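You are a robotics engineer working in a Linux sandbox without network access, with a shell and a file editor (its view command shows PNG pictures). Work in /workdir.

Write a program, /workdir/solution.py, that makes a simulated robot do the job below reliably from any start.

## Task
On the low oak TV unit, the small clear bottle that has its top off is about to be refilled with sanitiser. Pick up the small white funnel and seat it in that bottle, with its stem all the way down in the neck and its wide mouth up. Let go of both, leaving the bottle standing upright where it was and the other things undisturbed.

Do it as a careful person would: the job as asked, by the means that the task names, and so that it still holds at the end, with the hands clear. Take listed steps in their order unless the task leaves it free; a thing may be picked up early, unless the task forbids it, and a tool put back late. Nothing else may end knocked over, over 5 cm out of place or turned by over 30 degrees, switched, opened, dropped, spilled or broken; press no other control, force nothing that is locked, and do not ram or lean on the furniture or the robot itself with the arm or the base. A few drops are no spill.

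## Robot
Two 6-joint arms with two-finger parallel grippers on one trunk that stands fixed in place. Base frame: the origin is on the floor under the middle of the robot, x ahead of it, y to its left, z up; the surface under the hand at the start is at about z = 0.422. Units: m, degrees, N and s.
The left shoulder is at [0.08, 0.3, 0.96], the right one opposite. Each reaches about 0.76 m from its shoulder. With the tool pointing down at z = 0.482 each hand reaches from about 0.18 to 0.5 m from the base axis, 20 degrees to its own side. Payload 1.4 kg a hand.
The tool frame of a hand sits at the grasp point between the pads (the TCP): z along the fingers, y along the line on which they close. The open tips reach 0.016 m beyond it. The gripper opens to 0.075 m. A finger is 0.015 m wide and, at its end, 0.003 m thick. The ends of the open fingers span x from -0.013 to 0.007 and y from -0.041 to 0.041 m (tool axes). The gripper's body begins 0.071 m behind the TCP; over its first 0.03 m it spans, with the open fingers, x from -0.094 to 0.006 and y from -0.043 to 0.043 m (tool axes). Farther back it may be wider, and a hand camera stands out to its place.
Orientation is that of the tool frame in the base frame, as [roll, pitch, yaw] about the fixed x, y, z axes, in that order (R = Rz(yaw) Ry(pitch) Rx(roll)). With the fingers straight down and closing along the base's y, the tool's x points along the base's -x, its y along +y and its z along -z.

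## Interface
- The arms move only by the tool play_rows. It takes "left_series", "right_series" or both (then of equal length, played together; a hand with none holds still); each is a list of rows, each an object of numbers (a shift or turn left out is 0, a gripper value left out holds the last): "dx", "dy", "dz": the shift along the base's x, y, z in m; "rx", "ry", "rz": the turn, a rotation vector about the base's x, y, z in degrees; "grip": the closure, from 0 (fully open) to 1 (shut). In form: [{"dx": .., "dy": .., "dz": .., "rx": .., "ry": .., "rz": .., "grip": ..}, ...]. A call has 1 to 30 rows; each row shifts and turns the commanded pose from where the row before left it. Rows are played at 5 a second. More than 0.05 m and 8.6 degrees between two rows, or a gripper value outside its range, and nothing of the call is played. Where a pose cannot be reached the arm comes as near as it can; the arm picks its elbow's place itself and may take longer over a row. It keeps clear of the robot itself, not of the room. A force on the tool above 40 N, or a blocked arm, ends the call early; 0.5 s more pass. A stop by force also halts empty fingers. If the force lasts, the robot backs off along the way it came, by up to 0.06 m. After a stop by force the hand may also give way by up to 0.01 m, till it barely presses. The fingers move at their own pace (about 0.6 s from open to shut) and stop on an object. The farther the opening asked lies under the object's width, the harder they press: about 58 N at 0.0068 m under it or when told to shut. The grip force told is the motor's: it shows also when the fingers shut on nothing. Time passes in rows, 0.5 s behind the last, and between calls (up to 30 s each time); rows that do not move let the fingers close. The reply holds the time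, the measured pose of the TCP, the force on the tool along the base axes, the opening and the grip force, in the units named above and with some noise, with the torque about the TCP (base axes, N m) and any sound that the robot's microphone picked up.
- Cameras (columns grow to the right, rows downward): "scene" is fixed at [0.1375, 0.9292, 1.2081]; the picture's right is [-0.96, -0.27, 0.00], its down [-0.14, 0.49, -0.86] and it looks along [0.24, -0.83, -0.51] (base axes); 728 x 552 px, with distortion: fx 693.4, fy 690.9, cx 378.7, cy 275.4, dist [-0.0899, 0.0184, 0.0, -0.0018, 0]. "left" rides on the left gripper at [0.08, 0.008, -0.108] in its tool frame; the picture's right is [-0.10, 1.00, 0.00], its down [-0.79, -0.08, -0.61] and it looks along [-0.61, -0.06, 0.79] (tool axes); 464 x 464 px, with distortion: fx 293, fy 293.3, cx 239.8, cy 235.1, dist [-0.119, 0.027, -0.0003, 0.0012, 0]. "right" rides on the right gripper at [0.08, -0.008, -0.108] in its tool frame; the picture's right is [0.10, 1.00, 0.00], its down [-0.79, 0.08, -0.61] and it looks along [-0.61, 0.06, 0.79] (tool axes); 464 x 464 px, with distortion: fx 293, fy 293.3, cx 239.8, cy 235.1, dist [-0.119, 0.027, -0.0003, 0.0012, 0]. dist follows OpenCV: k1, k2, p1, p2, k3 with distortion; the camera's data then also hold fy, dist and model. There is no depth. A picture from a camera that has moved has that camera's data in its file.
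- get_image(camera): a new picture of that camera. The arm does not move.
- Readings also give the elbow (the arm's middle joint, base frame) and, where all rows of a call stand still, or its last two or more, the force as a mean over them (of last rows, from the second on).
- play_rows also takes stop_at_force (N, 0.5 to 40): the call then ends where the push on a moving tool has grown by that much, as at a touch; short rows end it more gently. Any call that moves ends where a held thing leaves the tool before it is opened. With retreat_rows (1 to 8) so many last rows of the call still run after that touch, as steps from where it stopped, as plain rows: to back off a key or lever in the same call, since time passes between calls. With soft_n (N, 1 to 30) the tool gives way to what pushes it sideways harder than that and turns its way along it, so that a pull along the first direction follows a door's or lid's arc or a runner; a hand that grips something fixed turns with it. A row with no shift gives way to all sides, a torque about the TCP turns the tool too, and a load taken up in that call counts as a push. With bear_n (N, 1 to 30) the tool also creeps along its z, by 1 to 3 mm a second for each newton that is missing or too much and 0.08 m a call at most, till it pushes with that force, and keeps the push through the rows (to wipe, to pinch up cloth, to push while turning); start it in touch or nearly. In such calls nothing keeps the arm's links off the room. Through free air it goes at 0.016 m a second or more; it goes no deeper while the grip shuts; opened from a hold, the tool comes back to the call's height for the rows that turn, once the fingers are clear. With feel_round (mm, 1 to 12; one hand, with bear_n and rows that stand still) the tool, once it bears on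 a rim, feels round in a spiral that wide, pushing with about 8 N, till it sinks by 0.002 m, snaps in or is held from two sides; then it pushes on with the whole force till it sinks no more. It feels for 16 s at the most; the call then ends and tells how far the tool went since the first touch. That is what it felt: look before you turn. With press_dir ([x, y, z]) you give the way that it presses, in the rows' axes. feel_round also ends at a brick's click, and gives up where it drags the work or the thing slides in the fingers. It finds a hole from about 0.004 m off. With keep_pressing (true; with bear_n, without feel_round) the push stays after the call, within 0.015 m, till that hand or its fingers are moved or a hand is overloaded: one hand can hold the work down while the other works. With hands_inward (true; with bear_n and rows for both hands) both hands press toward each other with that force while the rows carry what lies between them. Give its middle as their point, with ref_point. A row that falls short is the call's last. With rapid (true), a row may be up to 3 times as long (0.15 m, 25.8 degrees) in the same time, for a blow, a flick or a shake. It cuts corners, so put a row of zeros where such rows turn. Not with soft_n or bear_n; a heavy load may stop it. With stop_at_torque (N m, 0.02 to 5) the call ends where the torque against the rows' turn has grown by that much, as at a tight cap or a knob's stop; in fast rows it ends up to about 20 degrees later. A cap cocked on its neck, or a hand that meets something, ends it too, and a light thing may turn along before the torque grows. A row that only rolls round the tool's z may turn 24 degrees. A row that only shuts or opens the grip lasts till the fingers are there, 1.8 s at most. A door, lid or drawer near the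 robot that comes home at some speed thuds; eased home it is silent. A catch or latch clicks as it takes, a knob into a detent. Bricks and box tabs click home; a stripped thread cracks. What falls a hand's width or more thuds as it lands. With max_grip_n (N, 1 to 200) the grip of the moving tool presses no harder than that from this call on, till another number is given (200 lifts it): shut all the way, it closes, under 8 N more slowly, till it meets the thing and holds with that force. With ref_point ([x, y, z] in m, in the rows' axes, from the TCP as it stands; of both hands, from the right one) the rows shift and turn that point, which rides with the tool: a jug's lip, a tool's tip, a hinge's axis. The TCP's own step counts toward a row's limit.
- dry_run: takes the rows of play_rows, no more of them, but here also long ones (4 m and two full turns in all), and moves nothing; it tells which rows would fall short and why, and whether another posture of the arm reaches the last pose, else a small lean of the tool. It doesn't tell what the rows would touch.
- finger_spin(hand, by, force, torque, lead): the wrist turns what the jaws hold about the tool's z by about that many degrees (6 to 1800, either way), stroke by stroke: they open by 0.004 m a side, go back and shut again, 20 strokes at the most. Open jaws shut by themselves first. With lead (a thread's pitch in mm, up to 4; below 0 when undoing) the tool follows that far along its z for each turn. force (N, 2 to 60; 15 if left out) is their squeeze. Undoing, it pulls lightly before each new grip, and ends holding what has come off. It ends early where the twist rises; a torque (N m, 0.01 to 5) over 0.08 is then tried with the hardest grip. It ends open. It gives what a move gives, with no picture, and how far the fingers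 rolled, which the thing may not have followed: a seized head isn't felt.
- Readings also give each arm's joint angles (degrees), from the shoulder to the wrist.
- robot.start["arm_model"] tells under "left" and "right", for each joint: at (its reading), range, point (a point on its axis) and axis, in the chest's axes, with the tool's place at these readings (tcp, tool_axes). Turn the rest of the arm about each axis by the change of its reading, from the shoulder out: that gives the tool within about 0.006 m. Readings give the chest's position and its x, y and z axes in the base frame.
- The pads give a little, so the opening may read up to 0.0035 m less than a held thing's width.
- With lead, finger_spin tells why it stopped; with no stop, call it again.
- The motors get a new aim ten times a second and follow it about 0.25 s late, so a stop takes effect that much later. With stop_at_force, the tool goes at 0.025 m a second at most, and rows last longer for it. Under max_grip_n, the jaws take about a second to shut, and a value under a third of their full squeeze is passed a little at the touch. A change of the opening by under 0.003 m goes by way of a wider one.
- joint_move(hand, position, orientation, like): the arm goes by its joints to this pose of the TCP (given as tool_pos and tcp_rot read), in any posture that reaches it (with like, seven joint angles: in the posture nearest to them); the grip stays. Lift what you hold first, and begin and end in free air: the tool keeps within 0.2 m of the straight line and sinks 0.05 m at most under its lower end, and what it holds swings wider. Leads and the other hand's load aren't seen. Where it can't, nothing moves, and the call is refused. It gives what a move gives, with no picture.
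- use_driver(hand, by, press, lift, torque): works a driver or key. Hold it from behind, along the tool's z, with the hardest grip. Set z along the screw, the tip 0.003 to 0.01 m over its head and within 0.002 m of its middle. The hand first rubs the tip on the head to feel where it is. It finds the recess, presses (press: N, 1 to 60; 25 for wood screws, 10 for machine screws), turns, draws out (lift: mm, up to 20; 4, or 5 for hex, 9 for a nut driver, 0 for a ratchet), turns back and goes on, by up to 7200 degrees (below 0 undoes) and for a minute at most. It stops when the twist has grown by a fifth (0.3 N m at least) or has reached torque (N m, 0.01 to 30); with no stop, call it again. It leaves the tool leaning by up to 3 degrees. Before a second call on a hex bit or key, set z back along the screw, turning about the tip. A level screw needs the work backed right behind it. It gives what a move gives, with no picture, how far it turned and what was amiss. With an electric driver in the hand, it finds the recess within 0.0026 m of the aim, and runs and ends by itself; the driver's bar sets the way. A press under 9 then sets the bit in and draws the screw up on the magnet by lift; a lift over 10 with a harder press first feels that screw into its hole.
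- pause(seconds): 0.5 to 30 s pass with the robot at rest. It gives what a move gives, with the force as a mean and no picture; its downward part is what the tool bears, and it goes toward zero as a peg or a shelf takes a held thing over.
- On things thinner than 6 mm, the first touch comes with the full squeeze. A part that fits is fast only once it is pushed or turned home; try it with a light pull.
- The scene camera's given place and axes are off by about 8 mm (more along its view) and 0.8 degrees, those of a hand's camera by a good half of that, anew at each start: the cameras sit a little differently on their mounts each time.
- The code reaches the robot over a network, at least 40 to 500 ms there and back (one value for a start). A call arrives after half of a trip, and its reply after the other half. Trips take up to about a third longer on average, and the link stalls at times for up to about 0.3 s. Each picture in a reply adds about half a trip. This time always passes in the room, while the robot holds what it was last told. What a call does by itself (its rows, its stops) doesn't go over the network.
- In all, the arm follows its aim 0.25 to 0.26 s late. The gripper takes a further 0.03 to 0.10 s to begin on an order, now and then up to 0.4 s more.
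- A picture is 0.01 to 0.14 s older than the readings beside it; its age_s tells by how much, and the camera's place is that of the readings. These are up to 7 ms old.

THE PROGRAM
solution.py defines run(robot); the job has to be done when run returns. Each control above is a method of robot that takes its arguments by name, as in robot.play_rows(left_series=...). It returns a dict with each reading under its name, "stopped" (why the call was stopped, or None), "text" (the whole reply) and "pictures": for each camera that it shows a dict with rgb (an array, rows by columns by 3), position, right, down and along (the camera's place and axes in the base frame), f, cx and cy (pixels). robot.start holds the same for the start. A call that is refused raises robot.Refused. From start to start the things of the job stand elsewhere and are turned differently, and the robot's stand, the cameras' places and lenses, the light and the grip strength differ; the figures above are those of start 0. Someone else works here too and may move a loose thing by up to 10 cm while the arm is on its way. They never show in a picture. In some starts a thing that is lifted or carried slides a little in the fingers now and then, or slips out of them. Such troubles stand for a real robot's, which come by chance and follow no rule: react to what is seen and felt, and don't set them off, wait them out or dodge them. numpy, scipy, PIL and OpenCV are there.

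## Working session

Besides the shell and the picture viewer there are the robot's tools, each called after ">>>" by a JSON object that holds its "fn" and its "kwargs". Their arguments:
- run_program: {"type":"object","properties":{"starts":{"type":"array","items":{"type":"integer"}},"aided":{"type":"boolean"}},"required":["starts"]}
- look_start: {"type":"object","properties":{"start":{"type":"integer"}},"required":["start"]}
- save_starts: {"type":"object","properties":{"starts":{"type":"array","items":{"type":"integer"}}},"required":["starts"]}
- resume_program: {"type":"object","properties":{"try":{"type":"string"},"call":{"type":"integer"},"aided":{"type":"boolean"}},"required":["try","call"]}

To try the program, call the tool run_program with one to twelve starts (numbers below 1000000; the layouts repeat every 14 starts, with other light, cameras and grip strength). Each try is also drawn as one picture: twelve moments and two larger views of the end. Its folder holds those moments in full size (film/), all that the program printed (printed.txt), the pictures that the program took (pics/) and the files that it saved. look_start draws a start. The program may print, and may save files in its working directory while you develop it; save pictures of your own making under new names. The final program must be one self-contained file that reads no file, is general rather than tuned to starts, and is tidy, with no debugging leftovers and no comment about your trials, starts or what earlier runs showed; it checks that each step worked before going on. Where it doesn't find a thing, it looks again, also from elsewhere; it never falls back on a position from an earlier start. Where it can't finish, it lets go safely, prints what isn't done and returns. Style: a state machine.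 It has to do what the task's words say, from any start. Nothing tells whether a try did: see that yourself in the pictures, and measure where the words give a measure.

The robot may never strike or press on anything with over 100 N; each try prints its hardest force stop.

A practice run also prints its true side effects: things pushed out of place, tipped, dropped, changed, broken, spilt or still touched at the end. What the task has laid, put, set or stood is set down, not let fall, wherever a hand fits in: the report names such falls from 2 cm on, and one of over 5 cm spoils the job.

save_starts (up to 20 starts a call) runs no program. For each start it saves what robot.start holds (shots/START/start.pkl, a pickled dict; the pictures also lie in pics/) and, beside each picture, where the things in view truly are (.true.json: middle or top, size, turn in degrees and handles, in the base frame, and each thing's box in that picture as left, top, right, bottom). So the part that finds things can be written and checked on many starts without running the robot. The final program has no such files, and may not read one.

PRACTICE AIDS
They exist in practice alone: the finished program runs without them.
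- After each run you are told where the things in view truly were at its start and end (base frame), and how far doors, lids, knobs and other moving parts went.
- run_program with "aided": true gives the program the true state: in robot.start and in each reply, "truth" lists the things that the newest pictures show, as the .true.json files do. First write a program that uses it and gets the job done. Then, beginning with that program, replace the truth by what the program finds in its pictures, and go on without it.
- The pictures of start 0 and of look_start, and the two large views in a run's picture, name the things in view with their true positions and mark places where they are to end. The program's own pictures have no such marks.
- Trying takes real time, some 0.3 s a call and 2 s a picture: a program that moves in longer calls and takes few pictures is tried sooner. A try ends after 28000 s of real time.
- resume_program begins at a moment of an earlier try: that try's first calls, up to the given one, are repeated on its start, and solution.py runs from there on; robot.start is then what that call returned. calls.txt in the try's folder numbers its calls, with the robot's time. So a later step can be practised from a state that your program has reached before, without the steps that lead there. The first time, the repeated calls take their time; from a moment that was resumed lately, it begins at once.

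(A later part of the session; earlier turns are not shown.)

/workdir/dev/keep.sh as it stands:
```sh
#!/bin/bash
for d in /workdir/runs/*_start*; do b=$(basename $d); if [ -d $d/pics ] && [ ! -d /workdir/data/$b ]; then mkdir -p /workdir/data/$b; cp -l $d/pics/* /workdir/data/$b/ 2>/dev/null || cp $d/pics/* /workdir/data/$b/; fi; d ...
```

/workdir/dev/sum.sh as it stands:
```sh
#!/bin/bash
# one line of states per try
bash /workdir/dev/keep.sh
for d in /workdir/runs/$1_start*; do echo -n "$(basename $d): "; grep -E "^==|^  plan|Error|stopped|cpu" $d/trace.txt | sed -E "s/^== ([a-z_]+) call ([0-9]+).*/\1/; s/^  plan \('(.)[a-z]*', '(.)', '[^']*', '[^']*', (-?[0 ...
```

```bash
cd /workdir; ls; ls runs | tail -30; bash dev/sum.sh 009; wc -l src/*.py
```

```text
__pycache__
data
dev
pics
runs
shots
solution.py
src
start0
002_start0
003_start0
004_start0
005_start0
006_start0
006_start1
006_start4
006_start5
006_start6
006_start7
007_start0
008_start0
008_start10
008_start12
008_start13
008_start2
008_start6
009_start10
009_start11
009_start13
009_start3
009_start6
009_start9
009_start10: survey choose (lB28>538) approach reach (lB28>538) grip carry align insert check finish cpu 30 t=117
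009_start11: survey choose (rA46>538) approach reach (rA46>538) grip carry align recover choose (rA44>469) carry set_down survey choose (rA46>538) approach reach (rA46>538) grip carry align recover choose (rA46>469) carry set_down survey choose (none) survey AttributeError: 'NoneType' object has no attribute 'pos' cpu 109 t=278
009_start13: survey choose (rA42>538) approach reach (rA42>538) grip carry align insert check finish cpu 40 t=132
009_start3: survey choose (rA42>538) approach reach (rA42>538) grip carry align insert check finish cpu 36 t=114
009_start6: survey choose (lA42>538) approach reach (lA42>538) grip carry align insert recover choose (lA42>536) carry align insert recover choose (lA43>535) carry align recover choose (lA60>444) carry set_down recover choose (lA42>535) carry align insert check finish cpu 63 t=244
009_start9: survey choose (lA42>538) approach reach (lA42>538) grip carry align insert recover choose (lA50>531) carry align insert check finish cpu 34 t=143
   79 src/a_head.py
  229 src/b_vision.py
   87 src/c_scan.py
  247 src/d_arm.py
   90 src/e_room.py
  145 src/f_plan.py
  396 src/g_job.py
 1273 total
```

```bash
cd /workdir; cat src/g_job.py
```

```text
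# ---------------------------------------------------------------- the job

# Where each hand looks over the table from, as (x, y, z, heading, tilt); it waits at the first.
LOOKOUTS = {
    "left": [(0.31, 0.33, 0.80, -35, 0), (0.42, 0.10, 0.78, -20, 5), (0.33, 0.02, 0.78, 0, -8)],
    "right": [(0.28, -0.30, 0.80, 40, 0), (0.36, -0.10, 0.78, 25, 0), (0.46, -0.02, 0.78, 20, 10)],
}
SURE = 0.55  # a fit counts if so many of its edges are in the picture
FULL_DEPTH = FUNNEL_HEIGHT - SEAT  # of a seated funnel's tip in the neck
AIM_OFF = (0.0, -0.0012, 0.0012)  # tried in turn along the line of sight, where the camera is least sure
MOST_STATES = 90


def lookout(arm, number):
    *pos, heading, tilt = LOOKOUTS[arm.name][number]
    return np.array(pos), Rotation.from_euler("yz", [180 - tilt, heading], degrees=True).as_matrix()


def find_near(view, shape, expected, span, hidden_by=None):
    """The pose of a thing on the table within the span of where it is expected, or None."""
    area = (expected.pos[:2] - span, expected.pos[:2] + span)
    yaws = [0] if abs(expected.axis[2]) > 0.9 else [-0.25, 0, 0.25]
    fits = []
    for yaw in yaws:
        stances = [Pose(UP * (expected.pos[2] + rise), turn(UP * yaw) @ expected.axis) for rise in (-0.012, 0, 0.012)]
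        fits += [fit(view, shape, guess, hidden_by=hidden_by) for _, guess in scan(view, shape, stances, area, 0.35)[:3]]
    if shape is BOTTLE:
        fits = [f for f in fits if (cap_pinkness(view, f[0]) or 1) < PINK]
    pose, agree = max(fits, key=lambda f: f[1], default=(None, 0))
    trace("find_near", view=view, shape=shape, pose=pose, agree=agree, expected=expected)
    return pose if agree > SURE else None


def track(view, shape, expected, pivot=None, hidden_by=None):
    """The pose of a thing that is about where it is expected, or has swung round a pivot; else None."""
    steps = np.arange(-0.009, 0.0091, 0.001)
    shifts = lattice(steps, steps, [0.0]) @ frame_along(unit(expected.pos - view.pos)).T

    def refined(guess):
        scores = match(view, shape, guess, shifts, on_wood=False, hidden_by=hidden_by)
        return fit(view, shape, Pose(guess.pos + shifts[scores.argmax()], guess.axis), 0.008, 5.0, hidden_by)

    fits = [fit(view, shape, expected, 0.008, 5.0, hidden_by), refined(expected)]
    if pivot is not None and max(agree for _, agree in fits) < 0.8:
        steps = np.radians([-42, -28, -14, 0, 14, 28, 42])
        for swing in turn(lattice(steps, steps, [0.0]) @ frame_along(expected.axis).T):
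            fits.append(refined(Pose(pivot + swing @ (expected.pos - pivot), swing @ expected.axis)))
    pose, agree = max(fits, key=lambda f: f[1])
    trace("track", view=view, shape=shape, pose=pose, agree=agree, expected=expected)
    return pose if agree > SURE else None


def level_by_bottles(arm, view):
    """Square a hand's axes and its view by the small bottles in the picture."""
    guesses = [pose for _, pose in scan(view, BOTTLE, [BOTTLE_STANDING])[:3]]
    fits = [fit(view, BOTTLE, guess, reaches=(3, 2, 1.5, 1.5)) for guess in guesses]
    axes = [pose.axis for pose, agree in fits if agree > 0.5 and degrees_between(pose.axis, UP) < 9]
    arm.level(view, unit(sum(axes, 0.5 * UP)))


def settled(funnel):
    """The funnel in the nearest of the ways in which it can rest on the table."""
    x, y, z = funnel.axis
    stance = STANDING if z > 0.8 else UPSIDE_DOWN if z < -0.5 else lying(np.arctan2(y, x))
    return Pose(funnel.pos * LEVEL + stance.pos, stance.axis)


def is_seated(funnel, bottle):
    offset = funnel.pos - bottle.pos
    beside = length(offset - funnel.axis * (offset @ funnel.axis))
    return offset @ bottle.axis < SEAT + 0.006 and beside < 0.008 and degrees_between(funnel.axis, bottle.axis) < 15


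class Job:
    """The state machine. Each state is a method that gives the next state."""

    def __init__(self, robot):
        self.robot = robot
        self.arms = [Arm(robot, "left"), Arm(robot, "right")]
        self.arm = self.arms[0]  # the one at work
        self.room = None
        self.leg = None
        self.funnel = None  # its pose as the working hand saw it before gripping it
        self.held = None  # its pose in the tool frame while it is gripped
        self.gripped_at = None  # the tool's pose when it gripped
        self.doubted = None  # where the funnel was mapped when the hand last found it elsewhere
        self.dead_ends = 0  # times in a row that no plan was found
        self.missed_entries = 0
        self.outcome = "Not done: the funnel is not seated in the bottle."

    def run(self):
        state = self.survey
        for count in range(MOST_STATES + 3):
            trace("state", name=state.__name__, job=self)
            try:
                state = state() if count < MOST_STATES else self.give_up()
            except Stopped:
                trace("stopped", why=_tb.format_exc()[-200:])
                state = self.recover
            if state is None:
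                break
        print(self.outcome)

    # ------------------------------------------------------------ moves

    def travel(self, arm, pos, rot):
        """Go up, across and down, as low as the things on the table allow."""
        options = []
        for height in (0.61, 0.66, 0.72, 0.78):
            start, end = (at_height(p, max(p[2], height)) for p in (arm.pos, pos))
            rise, can_rise = arm.line(start, arm.rot)
            sink, can_sink = arm.line(pos, rot, (end, rot))
            across = np.linspace(rise[-1], sink[0], 20)
            gap = self.room.clearance(*arm.balls(across, OPEN_GAP, self.held)).min() if self.room else height - 0.78
            options.append((can_rise and can_sink, min(gap, 0.035), -height, np.vstack([rise, across, sink])))
        arm.follow(max(options, key=lambda option: option[:3])[3], 0.08 if self.held else 0.12)

    def stand_off(self, pos, rot):
        self.travel(self.arm, pos + STAND_OFF * way_out(rot), rot)

    def park(self, arm):
        self.travel(arm, *lookout(arm, 0))

    def bring(self, hold, target, offset):
        """Move straight till the hold is at the target plus the offset, unless that takes a large turn."""
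        arm = self.arm
        fix = turn_onto(arm.rot @ hold.axis, target.axis)
        rot = turn(fix) @ arm.rot
        return length(fix) < np.radians(12) and arm.move(target.pos + offset - rot @ hold.pos, rot)

    def back_off(self):
        arm = self.arm
        arm.move(arm.pos + (0.035 * UP if self.held else -0.022 * arm.rot @ FINGER_LINE))
        arm.move(arm.pos + 0.06 * way_out(arm.rot))

    def let_go(self):
        self.held = None
        self.arm.set_fingers(self.leg.grip.opening if self.leg else OPEN_GAP)
        self.back_off()
        self.arm.set_fingers(OPEN_GAP)

    def lower_stem(self, depth, neck):
        return self.arm.move(self.arm.pos + (neck - self.stem()) * LEVEL - UP * (depth - self.depth()), speed=0.015)

    def centre_stem(self, neck):
        self.arm.trim(self.stem(), neck, np.eye(3)[:, :2])

    # ------------------------------------------------------------ sights

    def see_held(self, view):
        """Measure anew how the funnel sits in the fingers."""
        funnel = track(view, FUNNEL, self.arm.from_tool(self.held), pivot=self.arm.pos)
        if funnel:
            self.held = self.arm.to_tool(funnel)
        return funnel

    def see_neck(self):
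        """Measure funnel and bottle in one picture; tells whether both were found."""
        view = self.arm.look()
        funnel = self.see_held(view)
        bottle = funnel and track(view, BOTTLE, self.room.bottle, hidden_by=funnel)
        self.room.bottle = bottle or self.room.bottle
        trace("neck", depth=round(self.depth() * 1000, 1), miss=self.stem() - self.room.bottle.pos)
        return bool(bottle)

    def note_funnel(self, view, funnel):
        """Keep the funnel's pose, and square the hand's axes by the way it rests on the table."""
        if on_table(funnel):
            funnel = self.arm.level(view, funnel.axis, settled(funnel).axis)(funnel)
        self.funnel, self.room.funnel = funnel, settled(funnel) if on_table(funnel) else funnel

    def depth(self):
        """How far the held funnel's tip is below the top of the neck."""
        return FUNNEL_HEIGHT - (self.arm.from_tool(self.held).pos - self.room.bottle.pos)[2]

    def stem(self):
        """The point of the held funnel's stem that is nearest to the top of the neck."""
        funnel = self.arm.from_tool(self.held)
        return funnel.pos - funnel.axis * (FUNNEL_HEIGHT - max(self.depth(), 0))

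    def neck(self):
        """The point that the stem is aimed at."""
        sight = unit((self.room.bottle.pos - self.arm.pos - self.arm.rot @ self.arm.camera_pos) * LEVEL)
        return self.room.bottle.pos + sight * AIM_OFF[self.missed_entries % len(AIM_OFF)]

    # ------------------------------------------------------------ states

    def survey(self):
        """Look over the table from both hands and the fixed camera."""
        arms = sorted(self.arms, key=lambda arm: arm is not self.arm)
        views = []
        for number in range(2 + min(self.dead_ends, 1)):
            for arm in arms:
                self.travel(arm, *lookout(arm, number))
                views.append(arm.look())
                level_by_bottles(arm, views[-1])
                if number:
                    self.park(arm)
        views.append(View(self.robot.get_image(camera="scene")["pictures"]["scene"]))
        self.room = Room(views)
        trace("room", room=self.room, views=views)
        return self.choose

    def choose(self):
        """Plan the next leg: which hand, which grip, and where to."""
        room = self.room
        missing = [name for name, thing in (("funnel", room.funnel), ("open bottle", room.bottle), ("wall", room.wall))
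                   if not thing]
        holding = (self.arm, self.leg.grip._replace(hold=self.held)) if self.held else ()
        leg = None if missing else plan(room, self.arms, *holding)
        trace("plan", leg=leg)
        if not leg:
            why = f"the {missing[0]} was not found" if missing else "no hand can take it there"
            self.outcome = f"Not done: the funnel is not seated in the bottle, as {why}."
            self.dead_ends += 1
            return self.give_up if self.dead_ends > 3 else self.put_back if self.held else self.survey
        self.leg, self.dead_ends = leg, 0
        if leg.arm is not self.arm:
            self.park(self.arm)
            self.arm = leg.arm
        return self.carry if self.held else self.approach

    def approach(self):
        """Bring the open hand near the funnel and find it from there."""
        arm, room = self.arm, self.room
        mapped = room.funnel
        self.stand_off(*best_pose(room, arm, self.leg.grip, mapped))
        view = arm.look()
        funnel = find_near(view, FUNNEL, mapped, 0.05)
        if not funnel:
            return self.survey
        self.note_funnel(view, funnel)
        confirmed = self.doubted is not None and length(mapped.pos - self.doubted) < 0.015
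        if length((room.funnel.pos - mapped.pos) * LEVEL) > 0.025 and not confirmed:
            self.doubted = mapped.pos
            return self.survey
        room.shift(room.funnel.pos - mapped.pos)
        return self.reach

    def reach(self):
        """Bring the fingers round the funnel, looking on the way."""
        arm, room = self.arm, self.room
        leg = plan(room, self.arms, arm)
        trace("plan", leg=leg)
        if not leg:
            return self.choose
        self.leg = leg
        pos, rot = best_pose(room, arm, leg.grip, room.funnel)
        self.stand_off(pos, rot)
        arm.set_fingers(leg.grip.opening)
        for offset in (STAND_OFF * way_out(rot), 0.05 * way_out(rot), -0.022 * rot @ FINGER_LINE, 0 * UP):
            moved = self.bring(leg.grip.hold, self.funnel, offset)
            view = arm.look()
            funnel = moved and track(view, FUNNEL, self.funnel)
            if not funnel:
                self.let_go()
                return self.survey
            self.note_funnel(view, funnel)
        return self.grip

    def grip(self):
        """Centre the fingers on the funnel, close them lightly, lift it and see that it comes along."""
        arm, hold = self.arm, self.leg.grip.hold
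        for _ in range(3):
            miss = arm.to_tool(self.funnel).pos - hold.pos
            trace("grip", miss=miss)
            if np.all(np.abs(miss) < [0.0025, 0.001, 0.003]):
                break
            if abs(miss[2]) > 0.003:
                arm.move(arm.pos + arm.rot @ miss, speed=0.02)
            arm.trim(arm.from_tool(hold).pos, self.funnel.pos, arm.rot[:, :2])
            self.funnel = track(arm.look(), FUNNEL, self.funnel) or self.funnel
        self.held, self.gripped_at = arm.to_tool(self.funnel), (arm.pos, arm.rot)
        arm.set_fingers(0.0)
        trace("shut", gap=arm.gap)
        if not arm.holds_something():
            return self.recover
        arm.move(arm.pos + UP * 0.02)
        if not self.see_held(arm.look()) or length(self.held.pos - hold.pos) > 0.014:
            arm.move(self.gripped_at[0])
            self.let_go()
            return self.survey
        return self.carry

    def carry(self):
        """Take the funnel to just before its target, and look at both from there."""
        arm, room = self.arm, self.room
        target = self.leg.target if on_table(self.leg.target) else seated_in(room.bottle)
        goal = best_pose(room, arm, self.leg.grip._replace(hold=self.held), target)
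        if goal is None:
            return self.choose
        self.stand_off(*goal)
        view = arm.look()
        funnel = self.see_held(view)
        if not funnel:
            return self.put_back if arm.holds_something() else self.recover
        if on_table(target):
            level_by_bottles(arm, view)
            return self.set_down
        bottle = find_near(view, BOTTLE, room.bottle, 0.045, hidden_by=funnel)
        if not bottle:
            return self.put_back
        bottle = arm.level(view, bottle.axis)(bottle)
        elsewhere = length((bottle.pos - room.bottle.pos) * LEVEL) > 0.025
        room.bottle = bottle
        return self.choose if elsewhere else self.align

    def align(self):
        """Hold the funnel upright with its tip just over the middle of the neck."""
        for depth in (-0.03, -0.014):
            if not (self.bring(self.held, seated_in(self.room.bottle), UP * (FULL_DEPTH - depth)) and self.see_neck()):
                return self.recover
        for depth in (-0.007, -0.002):
            if not self.lower_stem(depth, self.neck()):
                return self.recover
            for _ in range(3):
                self.centre_stem(self.neck())
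                if not self.see_neck() or degrees_between(self.arm.rot @ self.held.axis, UP) > 6:
                    return self.recover
                if length((self.stem() - self.neck()) * LEVEL) < (0.0013 if depth > -0.005 else 0.002):
                    break
            else:
                return self.recover
        return self.insert

    def insert(self):
        """Lower the stem down the neck, seeing at each step that it is inside, and let go at the bottom."""
        neck, last = self.neck(), FULL_DEPTH - 0.0015
        for depth in (0.006, 0.013, last, last, last):
            if not (self.lower_stem(depth, neck) and self.see_neck()):
                break
            if self.depth() < 0.0025 or length((self.stem() - self.room.bottle.pos) * LEVEL) > 0.005:
                break
            if self.depth() > last - 0.002 and length((self.room.bottle.pos - neck) * LEVEL) < 0.004:
                self.let_go()
                return self.check
            self.centre_stem(neck)
        self.missed_entries += 1
        return self.recover

    def set_down(self):
        """Put the funnel on the table, for a new grip or for the other hand."""
        reading_error = (self.funnel.pos - self.room.funnel.pos)[2]
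        for height in (0.03, 0.01, -0.001):
            if not (self.bring(self.held, self.leg.target, UP * (reading_error + height)) and self.see_held(self.arm.look())):
                return self.recover
        self.let_go()
        return self.survey

    def put_back(self):
        """Put the funnel down where it was picked up, to look again with empty hands."""
        pos, rot = self.gripped_at
        self.stand_off(pos, rot)
        for offset in (0.02 * UP, 0 * UP):
            self.arm.move(pos + offset, rot)
        self.let_go()
        return self.survey

    def check(self):
        """See, from up to three places, that the funnel sits deep and upright in the standing bottle."""
        arm, room = self.arm, self.room
        room.funnel = None
        for _ in range(3):
            view = arm.look()
            bottle = find_near(view, BOTTLE, room.bottle, 0.03, hidden_by=seated_in(room.bottle))
            funnel = bottle and track(view, FUNNEL, seated_in(bottle), pivot=bottle.pos)
            trace("check", funnel=funnel, bottle=bottle)
            if funnel and is_seated(funnel, bottle) and degrees_between(bottle.axis, UP) < 8:
                return self.finish
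            room.funnel = funnel or room.funnel
            arm.move(arm.pos + 0.02 * way_out(arm.rot))
        return self.choose if room.funnel else self.survey

    def recover(self):
        """Get clear after a stop or a failed step, and go on with or without the funnel."""
        if self.held and self.arm.holds_something():
            self.back_off()
            return self.choose
        over_bottle = self.held and length((self.arm.pos - self.room.bottle.pos) * LEVEL) < 0.05
        self.let_go()
        return self.check if over_bottle else self.survey

    def finish(self):
        self.outcome = "Done: the funnel is seated in the bottle."
        self.park(self.arm)

    def give_up(self):
        if self.held:
            self.put_back()
        self.park(self.arm)


def run(robot):
    Job(robot).run()
```

```bash
cd /workdir; cat src/a_head.py src/b_vision.py src/c_scan.py
```

```text
"""Seat the small white funnel in the open clear bottle on the TV unit.

The funnel is gripped across its rim. Funnel, bottle and fingers are located by
fitting their outlines to the pictures, and the last centimetres of each move
are steered by what the hand's own camera sees. Lengths are in metres.
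"""
from collections import namedtuple

import cv2
import numpy as np
from scipy.spatial.transform import Rotation

UP = np.array([0.0, 0.0, 1.0])
LEVEL = np.array([1.0, 1.0, 0.0])
TABLE_Z = 0.422
TABLE_DEPTH = 0.37  # from its front edge to the wall
TABLE_AREA = ((0.20, -0.42), (0.80, 0.40))  # the part of the room that is searched
FUNNEL_HEIGHT, FUNNEL_RADIUS = 0.0475, 0.024
BOTTLE_HEIGHT = 0.091
SEAT = 0.0255  # height of a seated funnel's rim over the neck
OPEN_GAP = 0.075

Pose = namedtuple("Pose", "pos axis")  # middle of a round thing's mouth, and the way it faces


# ---------------------------------------------------------------- geometry

def unit(v):
    return v / np.maximum(np.linalg.norm(v, axis=-1, keepdims=True), 1e-12)


def length(v):
    return np.linalg.norm(v, axis=-1)


def dot(a, b):
    return np.sum(a * b, axis=-1)


def turn(vector):
    return Rotation.from_rotvec(vector).as_matrix()


def turn_onto(a, b):
    """The smallest rotation vector that takes direction a to direction b."""
    cross = np.cross(a, b)
    return unit(cross) * np.arctan2(length(cross), a @ b)


def degrees_between(a, b):
    return np.degrees(length(turn_onto(a, b)))


def bearing(angle):
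    return np.stack([np.cos(angle), np.sin(angle), np.zeros_like(angle)], -1)


def frame_along(axis):
    """Axes whose z is the given one and whose y is level."""
    y = np.cross(UP, axis)
    y = unit(y) if length(y) > 1e-6 else np.array([0.0, 1.0, 0.0])
    return np.column_stack([np.cross(y, axis), y, axis])


def at_height(pos, z):
    return pos * LEVEL + UP * z


def lattice(*axes):
    return np.stack(np.meshgrid(*axes, indexing="ij"), -1).reshape(-1, len(axes))


def along_lines(corners, count):
    """Evenly spread points on a chain of lines, and the chain's direction at each."""
    corners = np.asarray(corners, float)
    sides = np.diff(corners, axis=0)
    shares = (np.arange(count) + 0.5) / count
    points = corners[:-1, None] + sides[:, None] * shares[:, None]
    return points.reshape(-1, corners.shape[1]), np.repeat(unit(sides), count, axis=0)


# ---------------------------------------------------------------- pictures

def sample(image, pixels):
    """The image's values at the given places, interpolated."""
    flat = pixels.reshape(-1, 2)
    padded = np.zeros((len(flat) // 1024 * 1024 + 1024, 2), np.float32)
    padded[:len(flat)] = flat
    values = cv2.remap(image, padded.reshape(-1, 1024, 2), None, cv2.INTER_LINEAR,
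                       borderMode=cv2.BORDER_REPLICATE)
    values = values.reshape((-1,) + image.shape[2:])[:len(flat)]
    return values.reshape(pixels.shape[:-1] + image.shape[2:])


class View:
    """A picture with its camera, and the channels that the searches work on."""

    def __init__(self, picture):
        self.pos = np.array(picture["position"], float)
        u, _, vt = np.linalg.svd(np.column_stack([picture[k] for k in ("right", "down", "along")]))
        self.axes = u @ vt
        self.focal = np.array([picture["f"], picture.get("fy", picture["f"])], float)
        self.centre = np.array([picture["cx"], picture["cy"]], float)
        self.dist = np.array(picture.get("dist", np.zeros(5)), float)

        self.rgb = cv2.GaussianBlur(np.asarray(picture["rgb"], np.float32), (0, 0), 0.6)
        red, green, blue = cv2.split(cv2.GaussianBlur(self.rgb, (0, 0), 1.0) + 1.0)
        brown = (red > 1.2 * green) & (blue < 0.55 * red) & (red > 15)
        share = float(np.median(blue[brown] / red[brown])) if brown.sum() > 500 else 0.2
        self.wood_red = float(np.median(red[brown])) if brown.sum() > 500 else 100.0
        # Oak in any shade is near zero in this channel; white and clear plastic stand out.
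        self.pale = self.rgb[..., 2] - share * self.rgb[..., 0]
        self.paleness = (blue / red - share) / (1 - share)
        self.wood = ((self.paleness < 0.22) & (red > 1.05 * green) & (red > 10)).astype(np.float32)
        whitish = (self.paleness > 0.6) & (red > 0.5 * self.wood_red)
        oak = np.median(self.rgb[brown], axis=0) if brown.sum() > 500 else np.array([100.0, 70.0, 20.0])
        white = np.median(self.rgb[whitish], axis=0) if whitish.sum() > 500 else np.array([100.0, 100.0, 90.0])
        # Pink is what no mix of oak and white gives.
        self.pink = (self.rgb @ unit(np.cross(oak, white)) / (length(self.rgb) + 30)).astype(np.float32)
        grey = self.rgb.mean(axis=2, keepdims=True)
        self.colour = 0.4 * grey + 2 * (self.rgb - grey)  # hue counts for more than shading
        self.free = np.zeros_like(self.wood)  # where the picture shows the room
        self.free[2:-2, 2:-2] = 1

    def project(self, points):
        local = (points - self.pos) @ self.axes
        flat = np.clip(local[..., :2] / np.maximum(local[..., 2:], 1e-3), -2, 2)
        x, y = flat[..., 0], flat[..., 1]
        r2 = x * x + y * y
        k1, k2, p1, p2, k3 = self.dist
        bounded = np.minimum(r2, 2.0)
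        gain = 1 + bounded * (k1 + bounded * (k2 + bounded * k3))
        u = x * gain + 2 * p1 * x * y + p2 * (r2 + 2 * x * x)
        v = y * gain + p1 * (r2 + 2 * y * y) + 2 * p2 * x * y
        return np.stack([u, v], -1) * self.focal + self.centre

    def at(self, image, points):
        return sample(image, self.project(points))

    def shows(self, points):
        return self.at(self.free, points) > 0.99

    def pixel_size(self, point):
        return length(point - self.pos) / self.focal[0]

    def blank(self, points):
        """Mark the part of the picture that a convex body covers."""
        hull = cv2.convexHull(np.round(self.project(points)).astype(np.int32))
        cv2.fillConvexPoly(self.free, hull, 0)


# ---------------------------------------------------------------- shapes

class Shape:
    """A body of revolution: radius and height in mm, from its foot up to its mouth at zero.

    Each ring is (radius, height, kind, arc): a bright "line" or a "step" that is bright on
    its outside, on the "near" or "far" half of the body or "all" round it.
    """

    def __init__(self, profile, rings=()):
        self.profile = np.array(profile, float) / 1000
        self.rings = [(r / 1000, z / 1000, kind, arc) for r, z, kind, arc in rings]
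        self.height = -self.profile[0, 1]

    def covers(self, pose, eye, points, margin=0.0):
        """Whether the lines of sight to the points pass through the body."""
        sight = unit(points - eye)
        nearest = dot(pose.pos - pose.axis * self.height / 2 - eye, sight)
        steps = nearest[:, None] + np.linspace(-0.6, 0.6, 90) * self.height
        offset = eye + sight[:, None] * steps[..., None] - pose.pos
        z = offset @ pose.axis
        radius = np.interp(z, self.profile[:, 1], self.profile[:, 0] + margin, left=0, right=0)
        return (dot(offset, offset) - z * z < radius * radius - 1e-12).any(axis=1)

    def _contour(self, reach, rise, step):
        """Rows of (radius, height, angle, tangent's r and z, normal's r and z) on the contour."""
        chain = np.vstack([[0, self.profile[0, 1]], self.profile, [0, 0]])
        sides = np.diff(chain, axis=0)
        normals = unit(sides[:, ::-1] * [1, -1])
        rows = []
        for i, (r, z) in enumerate(self.profile):
            angles = self._angles(r, step)
            faces = [n[0] * (reach * np.cos(angles) - r) + n[1] * (rise - z) for n in normals[i:i + 2]]
            between = unit(normals[i] + normals[i + 1])
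            rows += [(r, z, a, 0, 0, *between) for a in angles[faces[0] * faces[1] < 0]]
        for start, side, normal in zip(self.profile[:-1], sides[1:], normals[1:]):
            for r, z in along_lines([start, start + side], max(1, round(length(side) / step)))[0]:
                cosine = (r - normal[1] * (rise - z) / normal[0]) / max(reach, 1e-6)
                if abs(cosine) < 1:
                    rows += [(r, z, sign * np.arccos(cosine), *side, *normal) for sign in (1, -1)]
        return rows

    @staticmethod
    def _angles(radius, step):
        count = max(10, int(2 * np.pi * radius / step))
        return (np.arange(count) + 0.5) * 2 * np.pi / count

    def edges(self, pose, eye, step):
        """Points on the edges seen from the eye, the way to each one's dark side, and its kind."""
        frame = frame_along(pose.axis)
        local = (eye - pose.pos) @ frame
        rows = self._contour(np.hypot(local[0], local[1]), local[2], step)
        kinds = ["outline"] * len(rows)
        for r, z, kind, arc in self.rings:
            angles = self._angles(r, step)
            keep = {"all": angles >= 0, "near": np.cos(angles) > 0.3, "far": np.cos(angles) < -0.3}[arc]
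            rows += [(r, z, a, 0, 0, -1, 0) for a in angles[keep]]
            kinds += [kind] * int(keep.sum())
        r, z, angle, tangent_r, tangent_z, normal_r, normal_z = np.array(rows).T[..., None]
        radial = bearing(angle[:, 0] + np.arctan2(local[1], local[0])) @ frame.T
        points = pose.pos + radial * r + pose.axis * z
        tangents = np.where(tangent_z == 0, np.cross(pose.axis, radial),
                            radial * tangent_r + pose.axis * tangent_z)
        outward = unit(np.cross(tangents, points - eye))
        outward *= np.sign(dot(outward, radial * normal_r + pose.axis * normal_z))[:, None]
        kinds = np.array(kinds)
        keep = (kinds != "outline") | ~self.covers(pose, eye, points + 0.0004 * outward)
        if not 0.1 < local[2] / length(local) < 0.7 or step > 0.002:
            keep &= kinds != "step"  # too near another edge to be told from it
        return points[keep], outward[keep], kinds[keep]


FUNNEL = Shape([(4.25, -47.8), (4.9, -27.3), (22.85, -5), (24.15, 0)], [(23.05, 0.6, "step", "near")])
BOTTLE = Shape([(14.75, -90.6), (15.55, -88.6), (15.7, -23.75), (15.25, -19.85), (10.65, -12.15), (9.25, 0)],
               [(9.7, -11.95, "line", "all"), (13.25, -90.55, "line", "far")])


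def strengths(view, points, outward, kinds, offsets):
    """How plainly each edge shows at each offset (in pixels), and the pixels to a metre there."""
    pixels = view.project(points)
    across = (view.project(points + 1e-4 * outward) - pixels) / 1e-4
    scale, across = length(across), unit(across)
    # Bright things look a little larger than they are, and the shapes are drawn so; dark ones look smaller.
    inside, outside = (sample(view.rgb, pixels + k * across).mean(axis=1) + 1 for k in (-2.5, 2.5))
    shrunk = 0.35 * (1 - np.tanh(2 * np.log(inside / outside))) * (kinds == "outline")
    places = pixels[:, None] + across[:, None] * (offsets - shrunk[:, None])[..., None]
    half = np.where(kinds == "line", np.maximum(1.5, 0.0013 * scale), 0.7)[:, None, None] * across[:, None]
    inner, middle, outer = (sample(view.pale, places + k * half) for k in (-1, 0, 1))
    step = inner - outer
    against_other = sample(view.wood, pixels + 4 * across)[:, None] < 0.5
    contrast = length(sample(view.colour, places - half) - sample(view.colour, places + half))
    step = np.where((kinds == "outline")[:, None] & against_other, contrast, step)
    return np.where((kinds == "line")[:, None], middle - (inner + outer) / 2, step), scale


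def peaks(strength, offsets, reach):
    """Offset and height of the best peak in each row, near ones preferred."""
    inner = strength[:, 1:-1]
    is_peak = (inner >= strength[:, :-2]) & (inner >= strength[:, 2:])
    best = np.argmax(inner * is_peak * np.exp(-0.5 * (offsets[1:-1] / reach) ** 2), axis=1)
    row = np.arange(len(best))
    a, b, c = (strength[row, best + k] for k in range(3))
    fine = np.clip(0.5 * (a - c) / np.minimum(a - 2 * b + c, -1e-6), -1, 1) * (offsets[1] - offsets[0])
    return offsets[best + 1] + fine, np.maximum(b, 0) * is_peak[row, best]


def robust_solve(jacobian, misses, weights, spread, prior, prior_sd):
    """Least squares that discounts misses beyond the spread and is drawn toward a prior."""
    x = np.zeros(jacobian.shape[1])
    stiffness = (0.5 / np.asarray(prior_sd)) ** 2
    for widening in (3, 2, 1, 1, 1):
        w = weights / (1 + ((misses - jacobian @ x) / (spread * widening)) ** 2)
        x = np.linalg.solve(jacobian.T @ (jacobian * w[:, None]) + np.diag(stiffness),
                            jacobian.T @ (w * misses) + stiffness * prior)
    return x


def fit(view, shape, guess, shift_sd=0.02, tilt_sd=5.0, hidden_by=None, reaches=(6, 4, 3, 2, 1.5, 1.5)):
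    """Refine a pose on the picture's edges. Gives it with the share of edges that agree."""
    pose = guess
    step = max(0.0012, 1.5 * view.pixel_size(guess.pos))
    for reach in reaches:
        points, outward, kinds = shape.edges(pose, view.pos, step)
        keep = view.shows(points)
        if hidden_by is not None:
            keep &= ~FUNNEL.covers(hidden_by, view.pos, points, margin=0.0015)
        if keep.mean() < 0.3:
            return guess, 0.0
        points, outward, kinds = points[keep], outward[keep], kinds[keep]
        offsets = np.arange(-reach - 0.5, reach + 0.51, 0.5)
        strength, scale = strengths(view, points, outward, kinds, offsets)
        misses, heights = peaks(strength, offsets, reach)
        weights = np.clip(heights / max(np.median(heights), 4.0), 0, 1) ** 2
        tilt_axes = frame_along(pose.axis)[:, :2]
        jacobian = np.column_stack([outward, np.cross(points - pose.pos, outward) @ tilt_axes]) * scale[:, None]
        prior = np.r_[guess.pos - pose.pos, turn_onto(pose.axis, guess.axis) @ tilt_axes]
        x = robust_solve(jacobian, misses, weights, reach / 4, prior, [shift_sd] * 3 + [np.radians(tilt_sd)] * 2)
        pose = Pose(pose.pos + x[:3], turn(tilt_axes @ x[3:]) @ pose.axis)
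    agree = (np.abs(misses - jacobian @ x) < 0.8) & (heights > 3)
    return pose, float(agree.mean())


def match(view, shape, pose, shifts, on_wood=True, hidden_by=None):
    """How well the shape fits the picture at each shift from the pose, from 0 to 1."""
    pixel = view.pixel_size(pose.pos)
    points, outward, kinds = shape.edges(pose, view.pos, max(0.003, 2.5 * pixel))
    half = outward * max(0.0016, 1.5 * pixel)
    places = points + shifts[:, None]
    seen = view.shows(places)
    if hidden_by is not None:
        seen &= ~FUNNEL.covers(hidden_by, view.pos, points, margin=0.002)
    inner, middle, outer = (view.at(view.pale, places + k * half) for k in (-1, 0, 1))
    step = inner - outer if on_wood else np.abs(inner - outer)
    strength = np.where(kinds == "line", 2 * middle - inner - outer, step)
    clear = np.tanh(strength / (4 + 0.5 * np.abs(np.minimum(inner, outer)) * on_wood + 0.1 * view.wood_red))
    weights = np.where(kinds == "outline", 1.0, 0.4) * seen
    return dot(clear, weights) / np.maximum(weights.sum(axis=1), 0.6 * np.sum(kinds == "outline"))


# ---------------------------------------------------------------- finding things

LYING = np.arctan2(FUNNEL_RADIUS - FUNNEL.profile[0, 0], FUNNEL_HEIGHT)  # slope of a lying funnel's axis
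STANDING = Pose(UP * (TABLE_Z + FUNNEL_HEIGHT), UP)
UPSIDE_DOWN = Pose(UP * TABLE_Z, -UP)
BOTTLE_STANDING = Pose(UP * (TABLE_Z + BOTTLE_HEIGHT), UP)


def lying(angle):
    return Pose(UP * (TABLE_Z + FUNNEL_RADIUS * np.cos(LYING)),
                bearing(angle) * np.cos(LYING) + UP * np.sin(LYING))


def scan(view, shape, stances, area=TABLE_AREA, least=0.55):
    """The places on the table where the shape may be in one of the stances, best first."""
    step = max(0.002, 1.6 * view.pixel_size(np.r_[np.mean(area, axis=0), TABLE_Z]))
    places = lattice(*(np.arange(lo, hi, step) for lo, hi in zip(*area)), [0.0])
    ring = bearing(np.arange(8) * np.pi / 4) * 0.04
    found = []
    for stance in stances:
        middles = places + stance.pos - stance.axis * shape.height / 4
        likely = view.shows(middles) & (view.at(view.wood, middles) < 0.5)
        likely[likely] = view.at(view.wood, at_height(middles[likely], TABLE_Z + 0.01)[:, None] + ring).mean(1) > 0.3
        kept = places[likely]
        _, tiles = np.unique(np.floor(kept[:, :2] / (12 * step)) @ [1000, 1], return_inverse=True)
        for tile in range(tiles.max(initial=-1) + 1):
            group = kept[tiles == tile]
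            middle = group.mean(axis=0)
            scores = match(view, shape, Pose(stance.pos + middle, stance.axis), group - middle)
            if scores.max() > least:
                found.append((scores.max(), Pose(stance.pos + group[scores.argmax()], stance.axis)))
    best = []
    for score, pose in sorted(found, key=lambda f: -f[0]):
        if all(length((pose.pos - other.pos) * LEVEL) > 0.028 for _, other in best):
            best.append((score, pose))
    return best


def cap_pinkness(view, bottle):
    """How pink it is where a cap on this bottle would be; None if that place is hidden."""
    cap = bottle.pos + lattice([-0.004, 0, 0.004], [-0.004, 0, 0.004], [-0.008, -0.003, 0.002])
    if view.shows(cap).mean() < 0.6:
        return None
    return float(np.median(view.at(view.pink, cap[view.shows(cap)])))


def scan_pump(view):
    """The likeliest place of the tall pump bottle: a clear body on the oak under a black top."""
    places = lattice(*(np.arange(lo, hi, 0.004) for lo, hi in zip(*TABLE_AREA)), [TABLE_Z])
    brightness = view.rgb.max(axis=2) / view.wood_red
    black = ((brightness < 0.6) & (view.wood < 0.5)).astype(np.float32)
    clear = ((view.pale > 0.12 * view.wood_red) & (view.wood < 0.5)).astype(np.float32)
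    places = places[view.shows(places + UP * 0.2) & (view.at(black, places + UP * 0.2) > 0.5)]

    def share(image, radius, heights):
        offsets = (bearing(np.arange(8) * np.pi / 4) * radius + UP * np.array(heights)[:, None, None]).reshape(-1, 3)
        points = places[:, None] + offsets
        seen = view.shows(points)
        return dot(view.at(image, points), seen) / np.maximum(seen.sum(axis=1), len(offsets) / 2)

    scores = (share(black, 0.011, [0.195, 0.205]) * share(black, 0.003, [0.22, 0.235])
              * share(clear, 0.018, [0.01, 0.04, 0.07, 0.1, 0.13]) * (1 - share(black, 0.03, [0.19]))
              * np.minimum(1, 2 * share(view.wood, 0.06, [0.0])))
    if scores.max(initial=0) < 0.3:
        return []
    return [(scores.max(), Pose(places[scores > 0.9 * scores.max()].mean(axis=0), UP))]


def find_wall(views):
    """The table's far edge as (direction away from the robot, distance), or None."""
    places = lattice(np.arange(0.1, 1.0, 0.005), np.arange(-0.6, 0.5, 0.005), [TABLE_Z])
    seen = sum(view.shows(places + shift).astype(float) for view, shift in views)
    wood = sum(view.at(view.wood * view.free, places + shift) for view, shift in views) / np.maximum(seen, 1)
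    places, wood = places[seen > 0], wood[seen > 0]
    best = (30, None)
    for away in bearing(np.radians(np.arange(-100, 100, 1.5))):
        distance = places @ away
        band = np.maximum(distance / 0.005, 0).astype(int)
        total, count = (np.convolve(np.bincount(band, w, 300), np.ones(4) / 4, "valid") for w in (wood, 0 * wood + 1))
        share = total / np.maximum(count, 1)
        drop = (share[:-5] - share[5:]) * np.minimum(count[:-5], count[5:])
        drop[:40] = 0
        if drop.max() > best[0]:
            best = (drop.max(), (away, (drop.argmax() + 4.5) * 0.005))
    return best[1]
```

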